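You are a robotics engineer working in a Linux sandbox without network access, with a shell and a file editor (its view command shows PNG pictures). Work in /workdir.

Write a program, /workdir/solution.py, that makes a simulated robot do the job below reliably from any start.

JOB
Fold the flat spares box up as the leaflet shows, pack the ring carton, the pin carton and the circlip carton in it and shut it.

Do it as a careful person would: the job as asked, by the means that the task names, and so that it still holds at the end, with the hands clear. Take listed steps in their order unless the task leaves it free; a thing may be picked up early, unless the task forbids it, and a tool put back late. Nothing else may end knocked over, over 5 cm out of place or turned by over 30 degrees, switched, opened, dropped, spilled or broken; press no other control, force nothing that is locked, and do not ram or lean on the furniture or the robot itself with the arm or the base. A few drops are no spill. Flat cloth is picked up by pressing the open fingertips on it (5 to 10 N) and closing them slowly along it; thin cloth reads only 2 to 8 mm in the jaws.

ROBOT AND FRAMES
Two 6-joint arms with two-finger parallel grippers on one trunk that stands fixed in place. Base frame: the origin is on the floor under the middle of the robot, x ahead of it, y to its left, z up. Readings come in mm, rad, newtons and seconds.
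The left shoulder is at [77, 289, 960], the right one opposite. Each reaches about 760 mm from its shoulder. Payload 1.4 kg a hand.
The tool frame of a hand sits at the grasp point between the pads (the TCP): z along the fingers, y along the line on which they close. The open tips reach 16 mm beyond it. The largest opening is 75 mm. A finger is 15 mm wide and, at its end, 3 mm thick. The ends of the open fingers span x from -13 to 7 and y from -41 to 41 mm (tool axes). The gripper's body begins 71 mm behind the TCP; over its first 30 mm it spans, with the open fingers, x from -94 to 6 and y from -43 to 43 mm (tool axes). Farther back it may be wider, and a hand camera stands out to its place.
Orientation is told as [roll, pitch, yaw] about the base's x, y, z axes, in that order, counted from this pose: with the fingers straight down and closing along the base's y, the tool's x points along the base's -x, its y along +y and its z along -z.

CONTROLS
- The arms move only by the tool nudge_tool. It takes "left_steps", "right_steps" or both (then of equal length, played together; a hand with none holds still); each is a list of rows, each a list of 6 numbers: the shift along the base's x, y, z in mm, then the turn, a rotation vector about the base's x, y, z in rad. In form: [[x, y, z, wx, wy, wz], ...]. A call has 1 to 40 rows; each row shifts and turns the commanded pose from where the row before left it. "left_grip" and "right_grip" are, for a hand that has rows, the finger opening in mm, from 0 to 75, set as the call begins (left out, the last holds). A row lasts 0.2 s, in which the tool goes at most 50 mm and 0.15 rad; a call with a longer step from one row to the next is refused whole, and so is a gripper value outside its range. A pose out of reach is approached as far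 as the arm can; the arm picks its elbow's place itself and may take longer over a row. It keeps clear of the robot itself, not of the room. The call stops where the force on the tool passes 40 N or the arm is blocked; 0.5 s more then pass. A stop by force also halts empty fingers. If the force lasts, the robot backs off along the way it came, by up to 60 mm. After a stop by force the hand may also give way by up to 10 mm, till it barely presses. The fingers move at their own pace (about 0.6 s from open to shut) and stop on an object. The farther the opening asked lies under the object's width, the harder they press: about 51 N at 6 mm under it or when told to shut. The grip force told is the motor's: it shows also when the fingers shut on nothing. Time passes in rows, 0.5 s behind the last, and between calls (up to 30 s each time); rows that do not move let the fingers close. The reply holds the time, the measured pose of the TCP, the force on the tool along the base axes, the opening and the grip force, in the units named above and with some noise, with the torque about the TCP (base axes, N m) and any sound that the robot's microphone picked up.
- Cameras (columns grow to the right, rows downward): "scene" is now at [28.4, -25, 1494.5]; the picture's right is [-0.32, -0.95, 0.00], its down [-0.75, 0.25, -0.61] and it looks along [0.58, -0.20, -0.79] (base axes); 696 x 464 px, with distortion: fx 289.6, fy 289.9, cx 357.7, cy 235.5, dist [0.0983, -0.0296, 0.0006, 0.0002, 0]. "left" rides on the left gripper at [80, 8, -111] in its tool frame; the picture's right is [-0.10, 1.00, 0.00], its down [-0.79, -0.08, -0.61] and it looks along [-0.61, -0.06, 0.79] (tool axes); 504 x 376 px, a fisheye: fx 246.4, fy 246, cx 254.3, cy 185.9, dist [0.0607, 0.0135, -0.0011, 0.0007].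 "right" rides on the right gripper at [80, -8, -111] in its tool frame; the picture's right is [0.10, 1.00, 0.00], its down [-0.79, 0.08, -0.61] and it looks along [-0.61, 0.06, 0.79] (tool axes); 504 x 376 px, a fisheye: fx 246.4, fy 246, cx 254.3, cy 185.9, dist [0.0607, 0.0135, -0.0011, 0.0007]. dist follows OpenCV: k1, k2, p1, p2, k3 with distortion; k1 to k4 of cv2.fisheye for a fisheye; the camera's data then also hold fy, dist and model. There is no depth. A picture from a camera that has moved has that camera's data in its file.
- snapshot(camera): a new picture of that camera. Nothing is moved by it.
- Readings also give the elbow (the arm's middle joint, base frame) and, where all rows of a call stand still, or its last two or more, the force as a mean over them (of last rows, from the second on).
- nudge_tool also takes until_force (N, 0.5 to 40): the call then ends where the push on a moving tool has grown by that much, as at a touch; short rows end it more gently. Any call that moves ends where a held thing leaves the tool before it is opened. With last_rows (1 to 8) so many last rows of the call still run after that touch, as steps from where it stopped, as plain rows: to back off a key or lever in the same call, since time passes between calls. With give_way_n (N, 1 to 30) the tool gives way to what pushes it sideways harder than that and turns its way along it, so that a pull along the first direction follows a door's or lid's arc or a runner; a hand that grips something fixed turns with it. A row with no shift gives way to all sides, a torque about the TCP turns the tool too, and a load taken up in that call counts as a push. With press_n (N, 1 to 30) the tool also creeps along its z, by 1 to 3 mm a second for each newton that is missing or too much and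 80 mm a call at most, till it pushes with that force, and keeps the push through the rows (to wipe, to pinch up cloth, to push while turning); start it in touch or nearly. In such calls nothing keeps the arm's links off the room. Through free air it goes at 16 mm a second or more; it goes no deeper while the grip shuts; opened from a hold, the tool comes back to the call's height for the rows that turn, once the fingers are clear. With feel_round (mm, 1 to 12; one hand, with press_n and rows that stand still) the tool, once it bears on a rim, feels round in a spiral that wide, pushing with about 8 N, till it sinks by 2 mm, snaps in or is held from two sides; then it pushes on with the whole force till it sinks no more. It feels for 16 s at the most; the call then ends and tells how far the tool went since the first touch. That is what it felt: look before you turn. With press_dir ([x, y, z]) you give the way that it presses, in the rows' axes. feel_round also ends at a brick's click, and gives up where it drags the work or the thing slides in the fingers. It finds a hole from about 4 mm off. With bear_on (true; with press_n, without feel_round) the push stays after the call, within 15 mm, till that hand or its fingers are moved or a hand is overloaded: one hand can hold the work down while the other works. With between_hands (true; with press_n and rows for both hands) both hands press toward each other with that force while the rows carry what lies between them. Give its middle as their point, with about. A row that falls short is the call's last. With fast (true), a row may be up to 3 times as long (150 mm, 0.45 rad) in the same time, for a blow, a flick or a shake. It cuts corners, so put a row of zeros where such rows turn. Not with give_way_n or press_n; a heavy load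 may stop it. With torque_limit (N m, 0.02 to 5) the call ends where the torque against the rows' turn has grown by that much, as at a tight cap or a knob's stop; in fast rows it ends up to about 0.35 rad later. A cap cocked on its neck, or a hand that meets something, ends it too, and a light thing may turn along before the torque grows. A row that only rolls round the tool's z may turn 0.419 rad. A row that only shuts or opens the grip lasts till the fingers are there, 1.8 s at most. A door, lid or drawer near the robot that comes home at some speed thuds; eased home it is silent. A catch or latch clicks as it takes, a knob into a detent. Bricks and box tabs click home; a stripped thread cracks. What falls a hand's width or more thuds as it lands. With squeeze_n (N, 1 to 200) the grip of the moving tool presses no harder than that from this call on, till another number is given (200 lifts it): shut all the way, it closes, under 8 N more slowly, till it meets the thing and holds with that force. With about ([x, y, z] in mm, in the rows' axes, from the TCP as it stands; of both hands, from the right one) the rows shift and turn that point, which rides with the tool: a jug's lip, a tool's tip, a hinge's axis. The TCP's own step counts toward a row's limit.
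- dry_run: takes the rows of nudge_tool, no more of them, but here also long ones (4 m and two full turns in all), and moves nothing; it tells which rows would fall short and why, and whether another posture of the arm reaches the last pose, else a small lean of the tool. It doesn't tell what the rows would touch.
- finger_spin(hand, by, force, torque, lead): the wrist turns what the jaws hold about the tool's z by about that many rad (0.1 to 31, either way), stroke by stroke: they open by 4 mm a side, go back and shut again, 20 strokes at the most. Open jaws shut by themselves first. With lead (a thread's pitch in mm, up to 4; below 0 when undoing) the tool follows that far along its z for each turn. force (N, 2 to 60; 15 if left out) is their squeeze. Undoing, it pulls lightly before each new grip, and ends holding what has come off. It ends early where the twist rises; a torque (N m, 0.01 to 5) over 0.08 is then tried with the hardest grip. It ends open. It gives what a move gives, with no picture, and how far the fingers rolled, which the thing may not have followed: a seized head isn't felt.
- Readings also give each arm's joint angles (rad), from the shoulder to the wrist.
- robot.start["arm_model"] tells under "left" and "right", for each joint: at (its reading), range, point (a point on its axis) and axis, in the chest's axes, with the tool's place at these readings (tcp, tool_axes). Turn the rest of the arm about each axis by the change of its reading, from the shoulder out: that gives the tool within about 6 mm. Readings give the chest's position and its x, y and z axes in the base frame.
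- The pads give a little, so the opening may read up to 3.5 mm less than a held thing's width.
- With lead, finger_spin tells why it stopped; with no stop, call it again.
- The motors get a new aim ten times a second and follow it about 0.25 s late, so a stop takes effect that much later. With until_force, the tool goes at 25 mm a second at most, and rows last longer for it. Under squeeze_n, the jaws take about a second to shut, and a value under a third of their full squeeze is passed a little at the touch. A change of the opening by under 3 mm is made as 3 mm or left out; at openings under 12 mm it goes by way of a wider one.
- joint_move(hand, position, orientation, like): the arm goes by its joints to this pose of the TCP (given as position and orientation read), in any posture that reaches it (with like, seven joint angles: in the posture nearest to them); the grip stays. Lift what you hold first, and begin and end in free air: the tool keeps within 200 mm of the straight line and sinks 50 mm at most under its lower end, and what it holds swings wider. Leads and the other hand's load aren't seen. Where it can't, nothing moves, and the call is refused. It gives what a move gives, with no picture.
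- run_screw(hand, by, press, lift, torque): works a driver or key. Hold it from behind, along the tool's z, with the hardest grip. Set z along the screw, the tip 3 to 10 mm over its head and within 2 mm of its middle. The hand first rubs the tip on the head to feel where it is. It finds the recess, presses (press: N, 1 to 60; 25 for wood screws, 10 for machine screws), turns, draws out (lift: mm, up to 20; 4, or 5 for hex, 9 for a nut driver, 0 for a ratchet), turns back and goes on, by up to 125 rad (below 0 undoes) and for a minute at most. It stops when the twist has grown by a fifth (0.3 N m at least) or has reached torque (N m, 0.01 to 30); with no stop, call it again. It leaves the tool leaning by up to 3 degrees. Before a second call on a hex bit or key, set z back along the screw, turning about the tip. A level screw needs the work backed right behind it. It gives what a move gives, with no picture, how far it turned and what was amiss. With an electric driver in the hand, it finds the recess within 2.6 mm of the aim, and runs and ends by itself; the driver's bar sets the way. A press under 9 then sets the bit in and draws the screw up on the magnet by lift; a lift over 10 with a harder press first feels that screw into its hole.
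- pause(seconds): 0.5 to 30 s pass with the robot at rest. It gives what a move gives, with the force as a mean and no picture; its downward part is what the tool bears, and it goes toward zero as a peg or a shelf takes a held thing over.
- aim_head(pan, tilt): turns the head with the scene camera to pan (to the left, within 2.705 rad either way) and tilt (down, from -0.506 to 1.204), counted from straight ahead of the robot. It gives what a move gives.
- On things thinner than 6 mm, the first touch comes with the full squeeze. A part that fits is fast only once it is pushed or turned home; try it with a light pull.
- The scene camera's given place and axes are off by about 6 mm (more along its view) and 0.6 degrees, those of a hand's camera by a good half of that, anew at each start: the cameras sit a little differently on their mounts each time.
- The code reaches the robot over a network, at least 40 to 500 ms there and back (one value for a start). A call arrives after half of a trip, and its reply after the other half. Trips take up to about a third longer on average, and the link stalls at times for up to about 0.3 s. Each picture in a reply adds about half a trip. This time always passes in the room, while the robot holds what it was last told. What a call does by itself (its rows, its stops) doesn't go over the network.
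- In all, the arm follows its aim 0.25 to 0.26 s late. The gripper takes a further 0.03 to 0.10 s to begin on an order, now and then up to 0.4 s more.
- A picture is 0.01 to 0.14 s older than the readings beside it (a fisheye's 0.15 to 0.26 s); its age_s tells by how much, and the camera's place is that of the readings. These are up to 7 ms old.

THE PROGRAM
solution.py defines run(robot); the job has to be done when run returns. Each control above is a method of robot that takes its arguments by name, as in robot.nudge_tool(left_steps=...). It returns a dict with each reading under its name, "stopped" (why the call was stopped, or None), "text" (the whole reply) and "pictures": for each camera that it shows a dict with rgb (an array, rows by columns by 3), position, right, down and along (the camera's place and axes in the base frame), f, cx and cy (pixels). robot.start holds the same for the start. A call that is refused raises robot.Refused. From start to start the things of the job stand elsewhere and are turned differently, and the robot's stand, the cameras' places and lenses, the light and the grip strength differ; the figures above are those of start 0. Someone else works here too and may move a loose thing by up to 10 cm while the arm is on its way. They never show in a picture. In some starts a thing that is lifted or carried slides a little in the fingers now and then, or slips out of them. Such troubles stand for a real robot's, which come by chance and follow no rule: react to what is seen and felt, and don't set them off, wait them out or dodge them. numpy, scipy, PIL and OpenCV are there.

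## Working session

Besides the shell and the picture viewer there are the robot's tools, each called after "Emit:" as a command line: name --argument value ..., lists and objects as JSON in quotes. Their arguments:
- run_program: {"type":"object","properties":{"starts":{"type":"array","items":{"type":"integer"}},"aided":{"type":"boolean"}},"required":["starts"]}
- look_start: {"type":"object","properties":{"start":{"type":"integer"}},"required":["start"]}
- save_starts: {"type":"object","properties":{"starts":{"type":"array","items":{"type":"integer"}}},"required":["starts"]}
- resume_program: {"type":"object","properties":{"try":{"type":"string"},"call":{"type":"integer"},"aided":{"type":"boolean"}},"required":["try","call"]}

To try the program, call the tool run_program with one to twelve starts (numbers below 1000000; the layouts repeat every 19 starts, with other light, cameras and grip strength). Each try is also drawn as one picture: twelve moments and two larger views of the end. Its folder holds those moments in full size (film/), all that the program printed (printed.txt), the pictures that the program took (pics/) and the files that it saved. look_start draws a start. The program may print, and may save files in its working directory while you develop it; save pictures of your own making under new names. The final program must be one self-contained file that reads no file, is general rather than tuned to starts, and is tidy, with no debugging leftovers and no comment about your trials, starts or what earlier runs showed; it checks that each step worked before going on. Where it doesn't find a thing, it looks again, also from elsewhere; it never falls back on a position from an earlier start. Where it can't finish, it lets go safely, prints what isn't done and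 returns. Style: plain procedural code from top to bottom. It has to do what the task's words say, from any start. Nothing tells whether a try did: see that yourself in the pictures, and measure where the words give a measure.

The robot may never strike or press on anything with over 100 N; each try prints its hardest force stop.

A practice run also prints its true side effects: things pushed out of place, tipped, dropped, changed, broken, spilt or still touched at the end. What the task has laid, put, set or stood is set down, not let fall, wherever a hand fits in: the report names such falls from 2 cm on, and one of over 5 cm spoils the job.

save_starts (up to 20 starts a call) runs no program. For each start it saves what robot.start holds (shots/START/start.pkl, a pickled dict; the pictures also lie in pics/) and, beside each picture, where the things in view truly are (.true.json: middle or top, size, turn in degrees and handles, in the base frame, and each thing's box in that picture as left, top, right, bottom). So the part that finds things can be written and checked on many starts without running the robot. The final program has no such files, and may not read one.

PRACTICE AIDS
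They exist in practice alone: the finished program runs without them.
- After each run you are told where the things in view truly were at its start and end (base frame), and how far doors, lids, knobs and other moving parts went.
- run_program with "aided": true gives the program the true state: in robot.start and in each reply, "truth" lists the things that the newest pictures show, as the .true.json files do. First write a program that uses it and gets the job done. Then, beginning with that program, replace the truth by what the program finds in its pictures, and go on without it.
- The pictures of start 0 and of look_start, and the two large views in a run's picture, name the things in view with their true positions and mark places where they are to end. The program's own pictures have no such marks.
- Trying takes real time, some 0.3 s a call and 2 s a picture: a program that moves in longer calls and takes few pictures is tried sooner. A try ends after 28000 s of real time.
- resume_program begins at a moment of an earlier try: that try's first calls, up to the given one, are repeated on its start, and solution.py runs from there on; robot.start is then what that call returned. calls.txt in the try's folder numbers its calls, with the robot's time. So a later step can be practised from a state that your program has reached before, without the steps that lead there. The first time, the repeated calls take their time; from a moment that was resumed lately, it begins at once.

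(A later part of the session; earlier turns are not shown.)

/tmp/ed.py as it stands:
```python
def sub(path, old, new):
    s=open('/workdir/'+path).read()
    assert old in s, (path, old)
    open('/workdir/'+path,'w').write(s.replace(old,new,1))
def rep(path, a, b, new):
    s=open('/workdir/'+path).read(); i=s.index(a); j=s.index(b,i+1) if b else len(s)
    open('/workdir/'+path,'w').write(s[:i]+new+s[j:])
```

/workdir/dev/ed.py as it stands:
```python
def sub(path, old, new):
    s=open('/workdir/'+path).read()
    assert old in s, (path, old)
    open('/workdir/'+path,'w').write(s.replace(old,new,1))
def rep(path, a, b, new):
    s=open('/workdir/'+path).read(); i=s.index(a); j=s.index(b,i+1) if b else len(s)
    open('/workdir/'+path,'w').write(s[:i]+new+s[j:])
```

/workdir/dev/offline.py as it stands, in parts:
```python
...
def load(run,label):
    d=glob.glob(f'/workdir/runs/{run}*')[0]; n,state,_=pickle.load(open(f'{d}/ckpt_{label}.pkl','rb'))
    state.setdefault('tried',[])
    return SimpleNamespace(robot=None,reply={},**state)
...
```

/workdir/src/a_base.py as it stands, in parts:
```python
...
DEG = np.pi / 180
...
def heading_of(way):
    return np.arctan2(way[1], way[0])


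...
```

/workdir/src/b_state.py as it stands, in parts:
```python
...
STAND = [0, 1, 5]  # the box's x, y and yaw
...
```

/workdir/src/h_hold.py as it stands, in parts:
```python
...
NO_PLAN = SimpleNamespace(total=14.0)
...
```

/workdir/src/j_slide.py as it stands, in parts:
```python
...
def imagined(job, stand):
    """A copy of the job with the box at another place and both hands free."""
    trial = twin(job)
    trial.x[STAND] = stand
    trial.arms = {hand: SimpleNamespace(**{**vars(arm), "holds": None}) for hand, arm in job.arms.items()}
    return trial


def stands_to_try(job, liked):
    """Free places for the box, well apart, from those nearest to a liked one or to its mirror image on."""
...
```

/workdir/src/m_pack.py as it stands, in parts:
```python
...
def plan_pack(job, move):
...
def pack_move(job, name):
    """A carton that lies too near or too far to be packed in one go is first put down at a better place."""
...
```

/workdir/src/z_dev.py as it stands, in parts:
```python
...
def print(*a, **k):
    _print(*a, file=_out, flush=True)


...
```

```bash
cd /workdir && wc -l src/*.py && cat src/m_pack.py
```

```text
   303 src/a_base.py
   227 src/b_state.py
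   271 src/c_vision.py
   163 src/d_things.py
   200 src/e_motion.py
   215 src/f_clear.py
   138 src/g_survey.py
   174 src/h_hold.py
   270 src/i_fold.py
    75 src/i_pry.py
   193 src/j_slide.py
   277 src/k_walls.py
   196 src/l_lid.py
   193 src/m_pack.py
   223 src/n_shut.py
    91 src/z_dev.py
  3209 total
# ---------------------------------------------------------------- packing

CARTON_SQUEEZE, CARRY_HEIGHT = 7.0, 70.0
CLEAR_MIDDLE, CLEAR_HALF = np.array([0.0, 4.0]), np.array([83.0, 53.0])  # the floor that wings and flap leave free


def carton_grips(twist, lean, tilt):
    """Tool rotations in a carton's frame. The fingers lean along its held faces and tilt across them."""
    return spin(2, twist) @ spin(1, -lean) @ spin(0, tilt) @ DOWN


def grip_positions(rots, middles, base, opening):
    """Tool positions at which the fingers' ends lie round cartons at middles that stand at the height base."""
    claws = turned(rots, claw_points(0))
    lowest = claws[..., 2].min(-1)
    low = (claws[..., 2] < lowest[..., None] + 9)[..., None]
    positions = middles - (claws * low).sum(-2) / low.sum(-2)
    positions[..., 2] = base + 3.5 - lowest + np.abs(rots[..., 2, 1]) * opening / 2
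    return positions


def floor_slots(job, name):
    """Places (u, v, turn) on the box's floor for a carton, and their costs, which are least at the box's ends."""
    size = CARTON_SIZE[name]
    slots = grid_points(np.arange(-72, 73, 8), [-20, -8, 4, 16, 28], np.arange(4) * np.pi / 2)
    half = np.abs(spin(2, slots[:, 2]) @ size)[:, :2] / 2
    spare = CLEAR_HALF - np.abs(slots[:, :2] - CLEAR_MIDDLE) - half
    costs = 0.03 * spare[:, 0] + 0.1 * (half[:, 0] - half.min()) + 0.01 * np.abs(slots[:, 1] - CLEAR_MIDDLE[1])
    for other, (middle, axes) in job.packed.items():
        gaps = np.abs(slots[:, :2] - middle[:2]) - half - (np.abs(axes) @ CARTON_SIZE[other])[:2] / 2
        costs += crowding(gaps.max(1), 5, 16)
    keep = (spare.min(1) > 4) & (costs < 5)
    return slots[keep], costs[keep] - costs[keep].min(initial=5)


def table_slots(job, name):
    """Free places (u, v, turn) on the table from which a carton is easy to take, and their costs."""
    spots = grid_points(np.arange(275, 520, 15), np.arange(-330, 330, 15), [job.x[2]])
    spots = spots[[cv2.pointPolygonTest(job.footing, (x, y), True) > -8 for x, y, _ in spots]]
    others = SimpleNamespace(**{**vars(job), "packed": [name, *job.packed]})
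    card = [panel_distance(panel, pose, spots + up * EZ) for panel, pose in zip(PANELS, present_panels(job)) for up in (0, 40)]
    costs = (crowding(np.min(card + [thing_gaps(others, spots)], 0), 55, 95)
             + ((spots[:, 0] - 380) / 150) ** 2 + np.linalg.norm(spots - job.cartons[name][0], axis=1) / 400)
    best = np.argsort(costs)[:12]
    turns = np.arange(0, 360, 20) * DEG
    slots = [[u, v, angle] for u, v, _ in local(box_pose(job.x), spots[best]) for angle in turns]
    return np.reshape(slots, (-1, 3)), np.repeat(costs[best], len(turns))


def over_carton(positions, rots):
    """Where the hand waits before it takes a carton: a little above it, and from there back along the fingers."""
    return positions + 24 * EZ + rots[..., 2] * (CARRY_HEIGHT - 24) / rots[..., 2:, 2]


def rate_reaches(job, hand, starts, positions, rots, opening):
    """Costs of going down from starts to these poses."""
    paths = np.stack([starts, positions + 24 * EZ, positions], 1)
    rated = path_costs(job, hand, paths, np.repeat(rots[:, None], 3, 1), opening, [present_panels(job)] * 3, np.zeros(3))
    balls = local(box_pose(job.x), rated.balls[:, -1])
    for name, pose in job.packed.items():
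        gaps = block_gaps(pose, CARTON_SIZE[name] / 2, balls) - RADII
        rated.costs += crowding(gaps.min(1, initial=99), 2, 8)
    costs = np.full(len(positions), np.inf)
    costs[rated.keep] = rated.costs
    return costs


def plan_pack(job, move):
    size, (middle, axes) = CARTON_SIZE[move.name], job.cartons[move.name]
    slots, slot_costs = move.slots(job, move.name)
    leans = np.arange(-49, 50, 7) * DEG
    twists, tilts, _ = grid_points([0, -12, 12], [0, -8, 8, -15, 15], [0]).T * DEG
    slot, drop_lean = np.divmod(np.arange(len(slots) * len(leans)), len(leans))
    best = NO_PLAN
    for hand in HANDS if len(slots) else ():
        for quarter in range(4):
            width = size[1 - quarter % 2]
            opening = min(width + 24, WIDE)
            grips = carton_grips(twists[:, None] + quarter * np.pi / 2, leans, tilts[:, None])
            picks = axes @ grips.reshape(-1, 3, 3)
            ends = grip_positions(picks, middle, table_height(job), opening)
            pick_costs = (rate_reaches(job, hand, over_carton(ends, picks), ends, picks, opening).reshape(-1, len(leans))
                          + leans ** 2 + ((twists / (12 * DEG)) ** 2 + (tilts * (width + 16) / 7) ** 2)[:, None])
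            askew = pick_costs.min(1).argmin()
            if pick_costs.min() >= best.total:
                continue
            turns = spin(2, slots[slot, 2]) @ grips[askew, drop_lean]
            drops = box_pose(job.x)[1] @ turns
            ends = grip_positions(drops, in_box(job, slots[slot] * [1, 1, 0]), job.x[2] + HALF_CARD, width + 9)
            costs = (rate_reaches(job, hand, ends + CARRY_HEIGHT * EZ, ends, drops, width + 9) + slot_costs[slot]
                     + pick_costs[askew, :, None] + ((leans[:, None] - leans[drop_lean]) / (12 * DEG)) ** 2)
            i, k = np.unravel_index(costs.argmin(), costs.shape)
            if costs[i, k] < best.total:
                best = SimpleNamespace(hand=hand, total=costs[i, k], width=width, opening=opening,
                                       rot=axes @ grips[askew, i], slot=slots[slot[k]], drop_rot=turns[k])
    return best


def pick_carton(job, name, plan):
    """Takes a carton up. Returns False if it lies elsewhere than the plan thought."""
    hand, (middle, axes) = plan.hand, job.cartons[name]
    position = grip_positions(plan.rot, middle, table_height(job), plan.opening)
    travel(job, hand, (over_carton(position, plan.rot), plan.rot), plan.opening)
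    wait(job, 0.5)
    if not find_carton(job, take_view(job, hand), name, middle, 130):
        del job.cartons[name]
        return False
    order = 4 if name == "ring" else 2
    twist = wrap(order * heading_of(axes.T @ job.cartons[name][1][:, 0])) / order
    if np.linalg.norm(job.cartons[name][0] - middle) > 22 or abs(twist) > 14 * DEG:
        return False
    middle, axes, rot = job.cartons[name][0], spin(2, twist) @ axes, spin(2, twist) @ plan.rot
    position = grip_positions(rot, middle, table_height(job), plan.opening)
    slide(job, hand, (position + 24 * EZ, rot), 14)
    settle(job, hand, (position + 24 * EZ, rot))
    slide(job, hand, (position, rot), 7)
    del job.cartons[name]
    shut_jaws(job, hand, CARTON_SQUEEZE)
    check_load(job, plan)
    job.arms[hand].load = local(tool_pose(job, hand), place((middle, axes), CARTON_POINTS * CARTON_SIZE[name]))
    slide(job, hand, (position + 24 * EZ, rot), 10)
    slide(job, hand, (over_carton(position, rot), rot), 14)
    check_load(job, plan)
    return True


def check_load(job, plan):
    if not plan.width - 6 < job.arms[plan.hand].opening < plan.width + 7:
        raise Failed("a carton is not in the jaws")


def drop_pose(job, plan):
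    """The point of the tool and its load that will touch the floor first, where it is to be, and the tool's rotation."""
    rot = box_pose(job.x)[1] @ plan.drop_rot
    load = job.arms[plan.hand].load
    lowest = min((load @ rot[2]).min(), rot[2] @ lowest_point(rot))
    tip = load.mean(0) + (lowest - load.mean(0) @ rot[2]) * rot[2]
    return in_box(job, [*plan.slot[:2], HALF_CARD]), rot, tip


def pack_carton(job, move, plan):
    hand = plan.hand
    if job.arms[hand].holds is not None:
        stand_off(job, hand)
    park(job, OTHER[hand])
    if not pick_carton(job, move.name, plan):
        return
    point, rot, tip = drop_pose(job, plan)
    travel(job, hand, at_tip(point + CARRY_HEIGHT * EZ, rot, tip))
    check_load(job, plan)
    glance(job, hand)
    point, rot, tip = drop_pose(job, plan)
    settle(job, hand, at_tip(point + 58 * EZ, rot, tip), tip)
    slide(job, hand, at_tip(point + 18 * EZ, rot, tip), 12, tip=tip)
    check_load(job, plan)
    touch_down(job, hand, point, rot, tip)
    through(job, hand, [tip_place(job, hand, tip) + 0.5 * EZ] * 2, rot, tip)
    open_jaws(job, hand, job.arms[hand].opening + 10)
    slide(job, hand, at_tip(point + (CARRY_HEIGHT + 10) * EZ, rot, tip), 12, tip=tip)
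    loosen(job, 1.5)
    find_carton(job, look(job, hand), move.name, point, 60)


def lies_inside(job, name):
    corners = local(box_pose(job.x), place(job.cartons[name], CARTON_POINTS * CARTON_SIZE[name]))
    return (np.abs(corners[:, :2] - CLEAR_MIDDLE) < CLEAR_HALF + 5).all()


def pack_move(job, name):
    """A carton that lies too near or too far to be packed in one go is first put down at a better place."""
    move = SimpleNamespace(planner=plan_pack, player=pack_carton, liked=FLAT_STANDS + WING_STANDS, fair=3.0,
                           panel="lid", name=name, slots=floor_slots)
    if not 280 < job.cartons[name][0][0] < 520 and plan_pack(job, move).total > move.fair:
        move.slots, move.fair = table_slots, np.inf
    return move


def pack_cartons(job):
    for name in CARTON_SIZE:
        for attempt in range(9):
            if name not in job.cartons:
                let_go(job)
                if search_cartons(job, [name]):
                    raise Failed(f"the {name} carton was not found")
            if lies_inside(job, name):
                box, (middle, axes) = box_pose(job.x), job.cartons[name]
                job.packed[name] = local(box, middle), box[1].T @ axes
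                break
            try_move(job, pack_move(job, name), attempt // 2)
        else:
            raise Failed(f"the {name} carton is not in the box")
```

```bash
cd /workdir && cat src/j_slide.py && cat dev/whypin.py
```

```text
# ---------------------------------------------------------------- sliding the box to where the hands can work

def stand_poses(job, stands):
    """Poses of the box for rows of x, y and yaw."""
    return np.concatenate([stands[..., :2], np.full_like(stands[..., :1], job.x[2])], -1), spin(2, stands[..., 2])


def stand_costs(job, stands):
    """Rates places for the box by its room from other things and by how well the table bears its floor."""
    poses = panel_poses((np.zeros(3), np.eye(3)), job.x[FOLDS])
    outline = np.vstack([place(pose, EDGES.at[EDGES.panel == k][::4]) for k, pose in enumerate(poses)])
    origins, rots = stand_poses(job, stands)
    points = origins[..., None, :] + turned(rots, outline)
    floor = origins[..., None, :] + turned(rots, grid_points([-WALL_U, WALL_U], [-WALL_V, WALL_V], [0]))
    return (crowding(thing_gaps(job, points).min(-1), 8, 28) + 3 * (~on_table(job, floor)).sum(-1)
            + crowding(block_gaps(SHELF_POSE, SHELF_HALF, points).min(-1), 4, 40))


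def wall_pinches(job):
    """Spots and tool rotations, in the box frame, at which a standing wall can be pinched, and what they cost."""
    leans = np.arange(-40, 41, 10)
    if job.locked:
        walls = [(HOLD_SPOTS["front"][::2], tool_choices(np.pi / 2, [0], leans, [90, 270]))]
    else:
        walls = [(grid_points([s * (WALL_U + 24 / np.tan(fold(job, "side" + TAG[s])))], [-30, 0, 30], [24]),
                  tool_choices(heading_of(-s * EX), [12, 0, -10], leans, [90, 270]))
                 for s in (-1, 1) if fold(job, "side" + TAG[s]) > 62 * DEG]
    pairs = [(spot, rot) for spots, rots in walls for spot in spots for rot in rots]
    return np.reshape([p[0] for p in pairs], (-1, 3)), np.reshape([p[1] for p in pairs], (-1, 3, 3))


def slide_pieces(job, route):
    """Splits a route of the box into pieces that one pinch each can do. Returns None if it cannot be done."""
    spots, rots = wall_pinches(job)
    held = spots - np.einsum("nij,nj->ni", rots, lowest_point(rots) * [1, 0, 1])
    origins, axes = stand_poses(job, route)
    positions, turns = origins + np.einsum("kij,nj->nki", axes, held), axes @ rots[:, None]
    touched = FRONT_PANELS if job.locked else ("side-", "side+")
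    balls = arm_balls("left", np.zeros((len(rots), 6)), positions[:, 0], turns[:, 0], PINCH_OPENING)
    gaps = card_gaps(present_panels(job), balls, touched, FINGER_SIDE != 0)[:, :-len(LINK_BALLS)].min(1)
    costs = np.full((2,) + positions.shape[:2], np.inf)
    for i, hand in enumerate(HANDS):
        for k in range(len(route)):
            rated = path_costs(job, hand, positions[:, k, None], turns[:, k, None], PINCH_OPENING, [], np.zeros(3))
            costs[i, rated.keep, k] = rated.costs + (crowding(gaps, 3, 10) + 2 * (1 + rots[:, 2, 2]))[rated.keep]
    pieces, first = [], 0
    while first < len(route) - 1:
        worst = np.maximum.accumulate(costs[..., first:], -1)
        steps = (worst < 3).sum(-1) - 1
        if steps.max() < 1 or len(pieces) > 3:
            return None
        i, n = np.unravel_index(worst[..., steps.max()].argmin(), steps.shape)
        pieces.append(SimpleNamespace(hand=HANDS[i], spot=spots[n], rot=rots[n],
                                      route=route[first:first + steps.max() + 1]))
        first += steps.max()
    return pieces


def plan_slide(job, goal):
    """A clear way for the box to the place goal, as pieces, or None."""
    start, count = job.x[STAND], 120
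    moves = np.tile([*(goal - start)[:2], wrap(goal[2] - start[2])], (count, 1))
    if abs(moves[0, 2]) > 2:
        moves[::2, 2] -= np.sign(moves[0, 2]) * 2 * np.pi
    share = np.linspace(0, 1, int(np.linalg.norm(moves[0] * [1, 1, 300]) / 22) + 6)[:, None]
    waves, bows = np.sin(np.pi * share * [1, 2, 3]) / [1, 2, 3], np.zeros((3, 3))
    for spread in (1, 0.6, 0.3, 0.15):
        bows = bows + job.random.normal(0, spread, (count, 3, 3)) * np.linspace(0, 1, count)[:, None, None] * [80, 80, 0.3]
        routes = start + share * moves[:, None] + waves @ bows
        crowded = stand_costs(job, routes)
        crowded -= crowded[0, 0] * (1 - share[:, 0]) ** 2
        lengths = np.linalg.norm(np.diff(routes, axis=1) * [1, 1, 200], axis=-1).sum(1)
        ranks = np.argsort(crowded.max(1) + crowded.mean(1) + lengths / 200)
        for k in ranks[:2]:
            pieces = slide_pieces(job, routes[k]) if crowded[k].max() < 2.5 else None
            if pieces:
                return pieces
        bows, moves = bows[ranks[0]], moves[[ranks[0]] * count]
    return None


def slide_box(job, piece):
    """Pinches a wall and slides the box along a route."""
    hand = piece.hand
    park(job, OTHER[hand])
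    pinch_wall(job, hand, piece.spot, box_pose(job.x)[1] @ piece.rot)
    tool, box, thickness = tool_pose(job, hand), box_pose(job.x), job.arms[hand].opening
    held = local(box, tool[0]), box[1].T @ tool[1]
    share = np.linspace(0, 1, 2 * len(piece.route))
    route = between(piece.route, share * (len(piece.route) - 1))
    off = job.x[STAND] - route[0]
    origins, axes = stand_poses(job, route + np.outer(1 - share, [*off[:2], wrap(off[2])]))
    origins[:-1, 2] += 3
    stopped = follow(job, {hand: (origins + axes @ held[0], axes @ held[1])})
    tool = tool_pose(job, hand)
    rot = tool[1] @ held[1].T
    job.x[STAND] = *(tool[0] - rot @ held[0])[:2], heading_of(rot[:, 0])
    loosen(job, 6, 3 * DEG)
    if stopped or job.arms[hand].opening < thickness - 1.2:
        raise Failed("the box did not follow the hand")
    stand_off(job, hand)
    aim_head(job, heading_of(job.x))
    glance(job, hand)


def imagined(job, stand):
    """A copy of the job with the box at another place and both hands free."""
    trial = twin(job)
    trial.x[STAND] = stand
    trial.arms = {hand: SimpleNamespace(**{**vars(arm), "holds": None}) for hand, arm in job.arms.items()}
    return trial


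def stands_to_try(job, liked):
    """Free places for the box, well apart, from those nearest to a liked one or to its mirror image on."""
    liked = liked + [(x, -y, 180 - yaw) for x, y, yaw in liked]
    stands = grid_points(np.arange(260, 541, 15), np.arange(-300, 301, 15), np.arange(-180, 180, 7.5) * DEG)

    def apart(other):
        offsets = stands - other
        return np.hypot(np.hypot(offsets[:, 0], 0.6 * offsets[:, 1]), 130 * wrap(offsets[:, 2]))

    ranks = np.min([apart([x, y, yaw * DEG]) for x, y, yaw in liked], 0) + 0.12 * apart(job.x[STAND])
    ranks += 25 * (np.cos(stands[:, 2]) * np.cos(job.x[5]) < 0)
    nearest = np.argsort(ranks)[:12000]
    stands, ranks = stands[nearest], ranks[nearest]
    costs = stand_costs(job, stands)
    ranks = np.where(costs < 1.5, ranks + 25 * costs, np.inf)
    picks = []
    while len(picks) < 80 and np.isfinite(ranks.min()):
        picks.append(stands[ranks.argmin()])
        ranks[apart(picks[-1]) < 32] = np.inf
    return picks


def slide_for(job, move, total):
    """The pieces of a slide to a place at which a move costs clearly less than total; none if there is no such place."""
    best, pieces = total - 1, []
    for tried, stand in enumerate(stands_to_try(job, move.liked)):
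        if best < move.fair - 1 + 0.12 * tried and (pieces or tried > 24):
            break
        total = move.planner(imagined(job, stand), move).total
        way = plan_slide(job, stand) if total < best else None
        if way:
            best, pieces = total, way
    return pieces


def find_plan(job, move):
    """Plans a move. Where the hands cannot do it well, the box is first slid to a better place."""
    plan = move.planner(job, move)
    for _ in range(3):
        pieces = slide_for(job, move, plan.total) if plan.total > move.fair and len(wall_pinches(job)[0]) else []
        if not pieces:
            break
        for piece in pieces:
            slide_box(job, piece)
        plan = move.planner(job, move)
    if plan is NO_PLAN:
        raise Failed("the hands cannot get at the box")
    return plan


def let_go(job):
    """Frees both hands, the one that holds the box down last, and parks them."""
    for hand in sorted(HANDS, key=lambda h: job.arms[h].holds is not None):
        if np.linalg.norm(tool_pose(job, hand)[0] - park_pose(hand)[0]) > 40:
            stand_off(job, hand, np.clip(job.x[2] + 72 - tip_place(job, hand)[2], 45, 75))
    first, second = sorted(HANDS, key=lambda h: -tool_pose(job, h)[0][2])
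    try:
        park(job, first)
    except Failed:
        stand_off(job, first)
    park(job, second)
    park(job, first)


def try_move(job, move, attempt):
    """Plans and plays a move; later attempts go about it differently. After trouble it lets go and looks again."""
    job.variety, before = 0.5 * attempt, job.x[FOLDS].copy()
    job.tried = job.tried if attempt else []
    try:
        job.tried = job.tried + [find_plan(job, move)]
        move.player(job, move, job.tried[-1])
    except (Failed, job.robot.Refused):
        let_go(job)
        doubt(job, PANELS[INDEX[move.panel]].line, 20 * DEG)
        look_again(job)
    if (job.x[FOLDS] - before).max() > 8 * DEG:
        job.tried = []
    job.variety = 0.0


exec(open('/workdir/dev/offline.py').read())
job=load(sys.argv[1],sys.argv[2]); name=sys.argv[3]
print({k:(v[0].round(),round(heading_of(v[1][:,0])/DEG)) for k,v in job.cartons.items()}, job.x[STAND]/[1,1,DEG], job.x[FOLDS]/DEG)
size,(middle,axes)=CARTON_SIZE[name],job.cartons[name]
res=[]
for hand in HANDS:
  for quarter in range(4):
    width=size[1-quarter%2]
    for opening in (min(width+24,WIDE),min(width+14,WIDE)):
      g=grid_points(np.arange(-24,25,6),np.arange(-63,64,7),np.arange(-35,36,5))*DEG
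      picks=axes@carton_grips(g[:,0]+quarter*np.pi/2,g[:,1],g[:,2]); ends=grip_positions(picks,middle,table_height(job),opening)
      q,room=motor_joints(job,hand,ends,picks); balls=arm_balls(hand,q,ends,picks,opening)
      sh=(shelf_gaps(balls)/ np.where(FINGER_SIDE != 0, 1.0, 2.0)).min(1); rg=(room_gaps(job,balls)/ np.where(FINGER_SIDE != 0, 1.0, 2.0)).min(1); cg=card_gaps(present_panels(job),balls).min(1)
      c=rate_reaches(job,hand,over_carton(ends,picks),ends,picks,opening)
      tot=c+g[:,1]**2+(g[:,0]/(12*DEG))**2+(g[:,2]*(width+16)/7)**2
      i=tot.argmin()
      score=np.minimum(np.minimum(room*40,rg),cg); k=score.argmax()
      print(hand,quarter,width,opening,'best %.1f (reach %.1f)'%(tot[i],c[i]),(g[i]/DEG).round(),'| roomiest',(g[k]/DEG).round(),'room %.2f shelf %.0f things %.0f card %.0f c %.1f'%(room[k],sh[k],rg[k],cg[k],c[k]))
```

```bash
cd /workdir && grep -v '^$' runs/097_start67/out.txt | sed -n '/--- pack_cartons/,$p' | cut -c1-175 | head -70; ls runs/097_start67 | head -60
```

```text
--- pack_cartons at call 496, clock 1067
 496 >> pack lid: r 0.0/0.1 at [-48.   4.   0.] z [   0.   -0. -100.] hold [0, 0] [  0.   0. 100.] var 0.0 1s
 513 r 88/109 box 378 56 y23 (+2 -7 +0) bk 20/24
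 524 !! the hands cannot get at the box 
 530 A 271/276 box 378 56 y23 (-0 -2 +0)
 530 !! the hands cannot get at the box 
 534 A 269/277 box 378 56 y23 (-0 -2 +0)
 534 !! the hands cannot get at the box 
 538 A 267/277 box 378 56 y23 (-0 -2 +1)
 538 !! the hands cannot get at the box 
 542 A 268/276 box 378 56 y23 (-0 -2 +1)
 542 !! the hands cannot get at the box 
 546 A 267/276 box 378 56 y23 (-0 -2 +0)
 546 !! the hands cannot get at the box 
 550 A 268/276 box 378 56 y23 (-0 -2 +0)
 550 !! the hands cannot get at the box 
 554 A 266/276 box 378 56 y23 (-0 -2 +0)
 554 !! the hands cannot get at the box 
 558 A 264/275 box 378 56 y23 (-0 -2 +0)
 558 !! the hands cannot get at the box 
 562 A 266/276 box 378 56 y23 (-0 -2 +0)
 562 !! the pin carton is not in the box 
Traceback (most recent call last):
  File "solution.py", line 3191, in run
  File "solution.py", line 2879, in pack_cartons
<run_path>.Failed: the pin carton is not in the box
--- fail at call 562, clock 1187
calls.txt
ckpt_117.pkl
ckpt_134.pkl
ckpt_148.pkl
ckpt_161.pkl
ckpt_190.pkl
ckpt_209.pkl
ckpt_239.pkl
ckpt_248.pkl
ckpt_263.pkl
ckpt_286.pkl
ckpt_328.pkl
ckpt_33.pkl
ckpt_355.pkl
ckpt_371.pkl
ckpt_389.pkl
ckpt_405.pkl
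ckpt_422.pkl
ckpt_458.pkl
ckpt_46.pkl
ckpt_476.pkl
ckpt_496.pkl
ckpt_524.pkl
ckpt_530.pkl
ckpt_534.pkl
ckpt_538.pkl
ckpt_542.pkl
ckpt_546.pkl
ckpt_550.pkl
ckpt_554.pkl
ckpt_558.pkl
ckpt_59.pkl
ckpt_76.pkl
ckpt_92.pkl
ckpt_fail.pkl
ckpt_fold_ears.pkl
ckpt_fold_wings.pkl
ckpt_lock_front.pkl
ckpt_pack_cartons.pkl
ckpt_raise_back.pkl
ckpt_raise_front.pkl
ckpt_raise_sides.pkl
ckpt_square_back_ears.pkl
ckpt_survey.pkl
film
film.png
log.pkl
out.txt
pics
printed.txt
solution.py
```

View /workdir/pic.png

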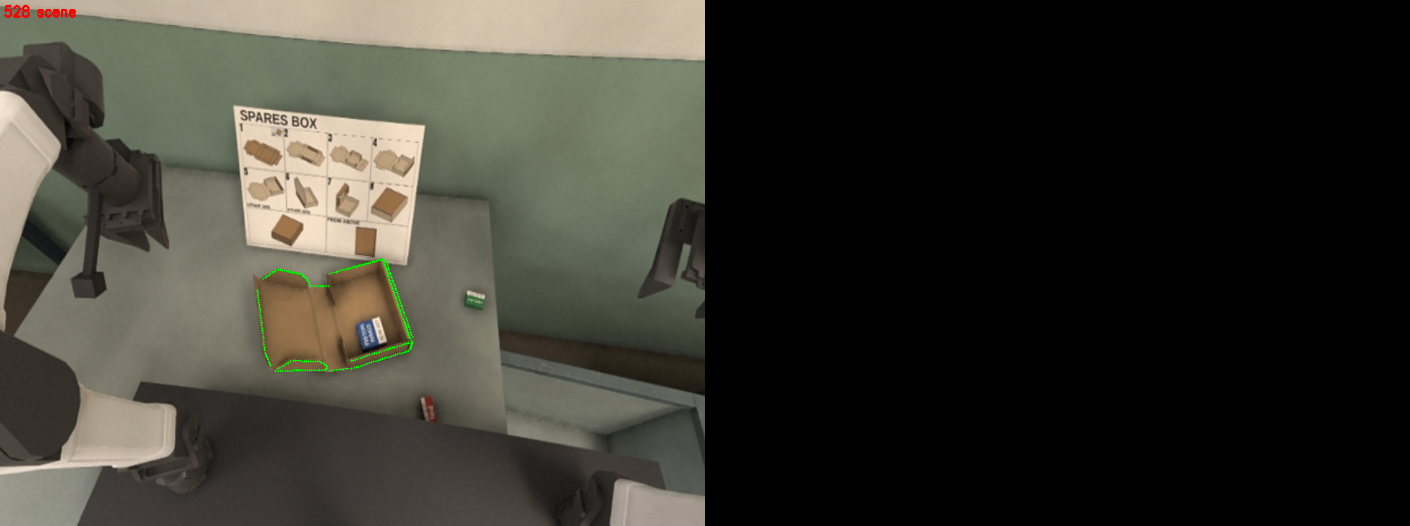

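```bash
cd /workdir && cat src/f_clear.py
```

```text
# ---------------------------------------------------------------- keeping clear

FINGER_BALLS = np.array([[x, y, z, r] for xs, y, z, r in (
    ((-4, 3), 1.4, 13, 3), ((-8.5, -2.5, 3.5), 1.9, 7, 3.5), ((-13.5, -5.5, 3), 3, 0, 4.5),
    ((-20.5, -9, 2.5), 4.2, -9, 5.5), ((-28, -13, 2), 5.8, -20, 7), ((-39.5, -19.5, 0.5), 8.3, -34, 9.5),
    ((-63, -42, -21, -1.5), 12, -51, 13)) for x in xs])
BODY_BALLS = np.array([[x, y, -79, 18] for x in (-78, -52, -26, -1) for y in (-31, 0, 31)]
                      + [[-44, 0, z, 36] for z in (-115, -150, -180)]
                      + [[88, 0, -122, 32], [50, 0, -120, 13], [22, 0, -120, 16]])
# Rows: the joint at which a link begins, a share of its length, the radius, and a shift along the wrist's axis.
LINK_BALLS = np.array([[3, 1, 32, 85], [3, 1, 33, 45], [3, 0.5, 42, 0], [3, 0, 45, 0], [2, 0.85, 42, 0],
                       [2, 0.65, 45, 0], [2, 0.45, 50, 0], [2, 0.22, 60, 0], [2, 0, 68, 0], [1, 0.7, 48, 0],
                       [1, 0.45, 48, 0]])
RADII = np.concatenate([FINGER_BALLS[:, 3], FINGER_BALLS[:, 3], BODY_BALLS[:, 3], LINK_BALLS[:, 2]])
FINGER_SIDE = np.repeat([1, -1, 0], [len(FINGER_BALLS)] * 2 + [len(BODY_BALLS) + len(LINK_BALLS)])
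NEAR_TIP = np.concatenate([FINGER_BALLS[:, 2] > -12] * 2 + [np.zeros(len(BODY_BALLS) + len(LINK_BALLS), bool)])
CAMERA_BALL = 2 * len(FINGER_BALLS) + len(BODY_BALLS) - 3
COARSE = ~NEAR_TIP | (RADII == 4.5)
SHELF_POSE, SHELF_HALF = (np.array([0.0, 0.0, 852.0]), np.eye(3)), np.array([168.0, 425.0, 28.0])
WIDE, PINCH_OPENING = 75.0, 38.0


def arm_balls(hand, q, position, rot, opening):
    """Middles of the balls that cover a hand at these poses, and its arm."""
    fingers = [FINGER_BALLS[:, :3] * [1, side, 1] for side in (1, -1)]
    spread = (rot[..., 1] * np.asarray(opening)[..., None] / 2)[..., None, :] * FINGER_SIDE[:-len(LINK_BALLS), None]
    points, axes = chain(hand, q)[2:]
    first, share = LINK_BALLS[:, 0].astype(int), LINK_BALLS[:, 1:2]
    links = points[..., first, :] * (1 - share) + points[..., first + 1, :] * share + axes[..., 4:5, :] * LINK_BALLS[:, 3:]
    return np.concatenate([position[..., None, :] + spread + turned(rot, np.vstack(fingers + [BODY_BALLS[:, :3]])), links], -2)


def present_balls(job, hand):
    arm = job.arms[hand]
    return arm_balls(hand, arm.q, *tool_pose(job, hand), arm.opening)


def shelf_gaps(balls):
    gaps = block_gaps(SHELF_POSE, SHELF_HALF, balls) - RADII - 6
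    gaps[..., -2:] = np.inf
    return gaps


def room_gaps(job, balls):
    """Each ball's distance from the table, the robot's shelf, the leaflet and the loose cartons."""
    gaps = np.minimum(shelf_gaps(balls) + RADII, thing_gaps(job, balls))
    own_arm = np.linalg.norm(balls[..., -6:, :] - balls[..., CAMERA_BALL, None, :], axis=-1) - RADII[-6:]
    gaps[..., CAMERA_BALL] = np.minimum(gaps[..., CAMERA_BALL], own_arm.min(-1, initial=999))
    return np.minimum(gaps, np.where(NEAR_TIP, np.inf, balls[..., 2] - job.x[2] - HALF_CARD)) - RADII


def card_gaps(poses, balls, touched=(), touching=NEAR_TIP):
    """Each ball's distance from the raised panels. Balls marked in touching may meet the touched ones;
    a name with ~ before it is left out altogether."""
    gaps = np.full(balls.shape[:-1], 99.0)
    heights = balls[..., 2] - RADII
    for panel, pose in zip(PANELS, poses):
        top = (panel.corners @ pose[1][2, :2]).max() + pose[0][2]
        if top > poses[0][0][2] + 2 and "~" + panel.name not in touched:
            near = (heights < top + 25) & ~(touching & (panel.name in touched))
            gaps[near] = np.minimum(gaps[near], panel_distance(panel, pose, balls[near]))
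    return np.where(gaps < 99, gaps - RADII, gaps)


def arms_gap(balls, others):
    """Least distance of each set of balls from the sets of the other arm."""
    a = balls[..., COARSE, :].astype(np.float32)
    b = others[..., COARSE, :].reshape(-1, 3).astype(np.float32)
    squares = (a * a).sum(-1)[..., None] + (b * b).sum(-1) - 2 * a @ b.T
    gaps = np.sqrt(np.maximum(squares, 0)) - np.resize(RADII[COARSE], len(b)).astype(np.float32)
    return (gaps.min(-1) - RADII[COARSE]).min(-1)


def crowding(gap, least, ample):
    """A cost that is 0 for an ample gap, 1 for the least that will do, and soon far more below it."""
    short = np.maximum(ample - gap, 0) / (ample - least)
    return short ** 2 + 30 * np.maximum(short - 1, 0)


def aimed_balls(hand, q, forces, opening):
    """The balls where the motors aim while they push, which the robot keeps clear of itself, and the joints' room."""
    aims = q + push_offset(hand, q, forces)
    return arm_balls(hand, aims, *chain(hand, aims)[:2], opening), np.minimum(aims - JOINT_LOW, JOINT_HIGH - aims).min(-1)


def path_costs(job, hand, positions, rots, opening, stages, forces, touched=(), touching=NEAR_TIP):
    """Rates candidate paths (first axis). stages has the panels' poses at each step (second axis)."""
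    q, room = motor_joints(job, hand, positions, rots)
    costs = crowding(room.min(1), 0.06, 0.35) + 40 * (np.abs(np.diff(q, axis=1)) > 1.2).any((1, 2))
    keep = np.flatnonzero(costs < 6)
    balls = arm_balls(hand, q[keep], positions[keep], rots[keep], opening)
    gaps = room_gaps(job, balls)
    for k, poses in enumerate(stages):
        gaps[:, k] = np.minimum(gaps[:, k], card_gaps(poses, balls[:, k], touched, touching))
    costs = costs[keep] + crowding((gaps / np.where(FINGER_SIDE != 0, 1.0, 2.0)).min((1, 2), initial=99), 3, 10)
    keep, balls, costs = keep[costs < 8], balls[costs < 8], costs[costs < 8]
    aimed, room = aimed_balls(hand, q[keep], np.broadcast_to(forces, q.shape[:2] + np.shape(forces)[-1:])[keep], opening)
    costs += crowding(room.min(1), 0.03, 0.12) + crowding(shelf_gaps(aimed).min((1, 2), initial=99), 6, 22)
    costs += crowding(MOST_LEAD - lead_size(aimed[..., 0, :] - balls[..., 0, :]).max(1, initial=0), -8, 20)
    costs += job.variety * job.random.random(len(costs))
    return SimpleNamespace(keep=keep, costs=costs, balls=balls, aimed=aimed)


def hand_gaps(job, hand, q, opening, poses):
    """The balls of a free hand at these joint positions, and its clearance at each."""
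    position, rot = true_chain(job, hand, q, 0.0)[:2]
    balls = arm_balls(hand, q, position, rot, opening)
    gaps = np.minimum(room_gaps(job, balls), card_gaps(poses, balls)).min(1)
    gaps = np.minimum(gaps, (balls[:, NEAR_TIP, 2].min(1) - table_height(job) - 6))
    if job.arms[hand].load is not None:
        load = position[:, None] + turned(rot, job.arms[hand].load)
        apart = [panel_distance(panel, pose, load) for panel, pose in zip(PANELS, poses)]
        gaps = np.minimum(gaps, np.min(apart + [thing_gaps(job, load), load[..., 2] - table_height(job)], (0, 2)))
    other = job.arms[OTHER[hand]]
    aimed = aimed_balls(OTHER[hand], other.aim, np.zeros(3), other.opening)[0]
    return balls, np.minimum(gaps, arms_gap(balls, np.array([present_balls(job, OTHER[hand]), aimed])) - 12)


def random_step(job, hand, q):
    """Joint positions near q, more often higher up and nearer to where the hand parks."""
    random = job.random
    position, rot = true_chain(job, hand, q, 0.0)[:2]
    home = motor_joints(job, hand, *park_pose(hand))[0]
    way = (EZ * random.uniform(0.2, 1) + unit((ARM_BASE[hand] - position) * [1, 1, 0]) * random.uniform(0, 0.7)
           + random.normal(0, 0.35, 3) * [1, 1, 0])
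    step, room = motor_joints(job, hand, position + random.uniform(20, 110) * way, rot)
    if room < 0.1 or random.random() < 0.3:
        step = q + (home - q) * random.uniform(0, 0.5, 6) + random.normal(0, 0.08, 6) - [0, 0.1, 0, 0, 0, 0]
    return np.clip(step, JOINT_LOW + [0.1, 0.1, 0.45, 0.1, 0.1, 0.1], JOINT_HIGH - 0.1)


def find_route(job, hand, goal, opening, detour):
    """Joint positions through which the hand gets clear of everything to the joints goal."""
    start, poses = job.arms[hand].q, present_panels(job)
    ends, end_gaps = hand_gaps(job, hand, np.array([start, goal]), opening, poses)

    def clear(a, b, slack):
        balls, gaps = hand_gaps(job, hand, np.linspace(a, b, int(np.abs(b - a).max() / 0.04) + 2), opening, poses)
        need = np.linalg.norm(balls[:, None] - ends, axis=-1).max(-1) * 0.2 + np.minimum(end_gaps, 15) - 3
        return (gaps >= np.minimum(need.min(1), 18) - slack).all()

    trees, route = ([[start]], [[goal]]), [start, goal]
    for attempt in range(1200):
        slack = attempt / 100
        if attempt == 0 and not detour and clear(start, goal, slack):
            break
        tree, other = trees[attempt % 2], trees[1 - attempt % 2]
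        branch = tree[job.random.integers(len(tree))]
        step = random_step(job, hand, branch[-1])
        if clear(branch[-1], step, slack):
            tree.append(branch + [step])
            meeting = other[job.random.integers(len(other) // 2, len(other))]
            if clear(step, meeting[-1], slack):
                route = (tree[-1] + meeting[::-1])[::1 - 2 * (attempt % 2)]
                break
    else:
        raise Failed(f"no clear way was found for the {hand} hand")
    short = [0, 1] if detour else [0]
    while short[-1] < len(route) - 1:
        short.append(next((k for k in range(len(route) - 1, short[-1] + 1, -1)
                           if clear(route[short[-1]], route[k], slack)), short[-1] + 1))
    return [route[k] for k in short]


def route_poses(job, hand, route):
    """Poses along a route of joint positions, one for each row, that slow down toward its end."""
    fine = np.concatenate([np.linspace(a, b, 30) for a, b in zip(route, route[1:])])
    tips = chain(hand, fine)[0]
    length = np.r_[0, np.cumsum(np.maximum(np.abs(np.diff(fine, axis=0)).max(1) / 0.1,
                                           np.linalg.norm(np.diff(tips, axis=0), axis=1) / 34) + 1e-6)]
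    share = np.sin(np.linspace(0, 1.25, int(length[-1] * 1.2) + 3)[1:]) / np.sin(1.25)
    q = np.stack([np.interp(share * length[-1], length, fine[:, j]) for j in range(6)], 1)
    return true_chain(job, hand, q, 0.0)[:2]


def travel(job, hand, pose, grip=None):
    """Takes a free hand to a pose by a clear route, and by another if the robot declines the first."""
    goal, room = motor_joints(job, hand, *pose)
    if room < -0.03:
        raise Failed(f"the {hand} hand cannot reach where it is needed")
    for attempt in range(3):
        opening = job.arms[hand].opening
        route = find_route(job, hand, goal, opening if grip is None else max(grip, opening), attempt)
        stopped = follow(job, {hand: route_poses(job, hand, route)}, {hand: grip}, free=True)
        if not stopped:
            return
        if stopped != "out of reach":
            break
    raise Failed(f"the {hand} hand was stopped on its way")


def stand_off(job, hand, distance=30.0):
    """Lets go, and draws a hand back from what it touches."""
    arm = job.arms[hand]
    position, rot = tool_pose(job, hand)
    ways = [EZ - 0.6 * rot[:, 2], EZ + unit((ARM_BASE[hand] - position) * [1, 1, 0]), -rot[:, 2]]
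    if arm.gripping or arm.opening > arm.asked + 3:
        send(job, {hand: arm.q[None]}, rest=1)
        open_jaws(job, hand, min(max(PINCH_OPENING, arm.opening + 12), WIDE))
        ways, distance = ways[-1:] + ways, max(distance, 45)
    arm.holds = None
    for way in ways:
        goal = (position + distance * unit(way), rot)
        if motor_joints(job, hand, *goal)[1] > 0:
            follow(job, {hand: line(tool_pose(job, hand), goal, 12)}, free=True)
            return


def park(job, hand):
    if job.arms[hand].holds is not None:
        stand_off(job, hand)
    if np.linalg.norm(tool_pose(job, hand)[0] - park_pose(hand)[0]) > 40:
        travel(job, hand, park_pose(hand))
```

```bash
cd /workdir && cat dev/offline.py | head -60; cat > dev/pinslide.py <<'EOF'
exec(open('/workdir/dev/offline.py').read())
import time
job=load(sys.argv[1],sys.argv[2]); name=sys.argv[3]
print({k:(v[0].round(),round(heading_of(v[1][:,0])/DEG)) for k,v in job.cartons.items()}, job.x[STAND]/[1,1,DEG])
move=pack_move(job,name)
t=time.time(); p=plan_pack(job,move); print('here',p.total, move.slots.__name__, time.time()-t)
for st in stands_to_try(job,move.liked)[:14]:
    t=time.time(); p=plan_pack(imagined(job,st),move)
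    print((st/[1,1,DEG]).round(), round(p.total,1), getattr(p,'hand',None), getattr(p,'width',None), (p.rot[:,2]*100).round() if p is not NO_PLAN else '', round(time.time()-t,1))
EOF
python3 dev/pinslide.py 097_start67 524 pin
```

```text
"""loads the built solution without running it; make(start) gives a job at the true layout"""
import sys,pickle,json,glob,os
os.chdir('/tmp'); src=open('/workdir/solution.py').read(); exec(compile(src,'solution.py','exec')); print=_print
def make(s):
    st=pickle.load(open(f'/workdir/shots/{s}/start.pkl','rb')); job=new_job(SimpleNamespace(start=st))
    T={}
    for f in glob.glob(f'/workdir/shots/{s}/**/*.true.json',recursive=True):
        for t in json.load(open(f))['things']: T[t['name']]=t
    b=T['flat spares box']; job.x[[0,1,5]]=*b['centre'][:2],b['yaw']*DEG
    view=_new_view(job,'scene',st['pictures']['scene']); find_leaflet(job,view)
    job.table=(np.array([-500.,-1000]),10.,np.ones((200,200),np.float32))
    job.cartons={k[:-7]:(np.array(t['centre']),spin(2,t['yaw']*DEG)) for k,t in T.items() if 'carton' in k}
    for h in HANDS: job.arms[h].q=solve_joints(h,*park_pose(h))[0]
    return job
def load(run,label):
    d=glob.glob(f'/workdir/runs/{run}*')[0]; n,state,_=pickle.load(open(f'{d}/ckpt_{label}.pkl','rb'))
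    state.setdefault('tried',[])
    return SimpleNamespace(robot=None,reply={},**state)
def views_of(run):
    d=glob.glob(f'/workdir/runs/{run}*')[0]; log,views=pickle.load(open(d+'/log.pkl','rb')); out=[]
    for c,name,pic,buf,state,truth in views:
        out.append(SimpleNamespace(call=c,name=name,pic=dict(pic,rgb=cv2.imdecode(buf,1)),job=SimpleNamespace(robot=None,reply={},**state),truth=truth))
    return log,out
{'circlip': (array([ 423., -123.,  746.]), 87), 'pin': (array([200., -95., 748.]), 21), 'ring': (array([334.,  33., 747.]), 114)} [377.7  50.2  23.3]
here 14.0 table_slots 0.2481536865234375
[410.  45.   0.] 5.8 right 22.0 [-58.   5. -81.] 1.1
[395.  90.   7.] 2.9 right 22.0 [-58.  -7. -81.] 1.1
[395.   0.   7.] 14.0 None None  0.2
[395.  90.  -7.] 2.9 right 22.0 [-58.  -7. -81.] 1.0
[380.  45.  30.] 14.0 None None  0.2
[395.   0.  -7.] 14.0 None None  0.2
[380.  45.  15.] 14.0 None None  0.2
[365.  45.   0.] 5.8 right 22.0 [-58.   5. -81.] 0.7
[380.  45. -15.] 4.4 right 22.0 [-61.   4. -79.] 1.0
[395.  90.  22.] 2.9 right 22.0 [-58.  -7. -81.] 0.9
[ 425. -105.  135.] 14.0 None None  0.2
[395.   0.  22.] 14.0 None None  0.2
[395. 105.  38.] 2.9 right 22.0 [-58.  -7. -81.] 0.9
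[410. 135.   0.] 2.8 left 22.0 [-55. -19. -81.] 0.9
```

```bash
cd /workdir && python3 - <<'EOF'
exec(open('/workdir/dev/ed.py').read())
sub('src/m_pack.py',"move.slots, move.fair = table_slots, np.inf","move.slots, move.fair = table_slots, 6.0")
EOF
./build.py all 097_start67 524; cat dev/all.py; cat build.py
```

```text
resume 097_start67 call 524

#!/usr/bin/env python3
"""build.py EXPERIMENT [RUN LABEL]: joins src/*.py and a dev script into solution.py"""
import sys,glob,base64,pickle
parts=[f for f in sorted(glob.glob('/workdir/src/[a-y]_*.py'))]
s=''.join(open(f).read() for f in parts)
if sys.argv[1]!='final':
    res='None'
    if len(sys.argv)>2:
        d=sorted(glob.glob('/workdir/runs/'+(sys.argv[2] if '_' in sys.argv[2] else '%03d_*'%int(sys.argv[2]))))[0]
        b=open(f'{d}/ckpt_{sys.argv[3]}.pkl','rb').read()
        res=repr((sys.argv[4] if len(sys.argv)>4 else '',base64.b64encode(b).decode())); print('resume',d.split('/')[-1],'call',pickle.loads(b)[0])
    s+='\n\nRESUME = '+res+'\n'+open('/workdir/src/z_dev.py').read()+open('/workdir/dev/common.py').read()+'\n\n'+open(f'/workdir/dev/{sys.argv[1]}.py').read()
open('/workdir/solution.py','w').write(s.rstrip()+'\n')
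compile(s,'solution.py','exec')
import os,builtins,dis,types
os.makedirs('/tmp/chk',exist_ok=True); os.chdir('/tmp/chk'); g={'__name__':'x'}; code=compile(s,'solution.py','exec'); exec(code,g)
def names(c):
    for i in dis.get_instructions(c):
        if i.opname=='LOAD_GLOBAL' and i.argval not in g and not hasattr(builtins,i.argval): print('UNDEFINED',i.argval,'in',c.co_name)
    for k in c.co_consts:
        if isinstance(k,types.CodeType): names(k)
names(code)
```

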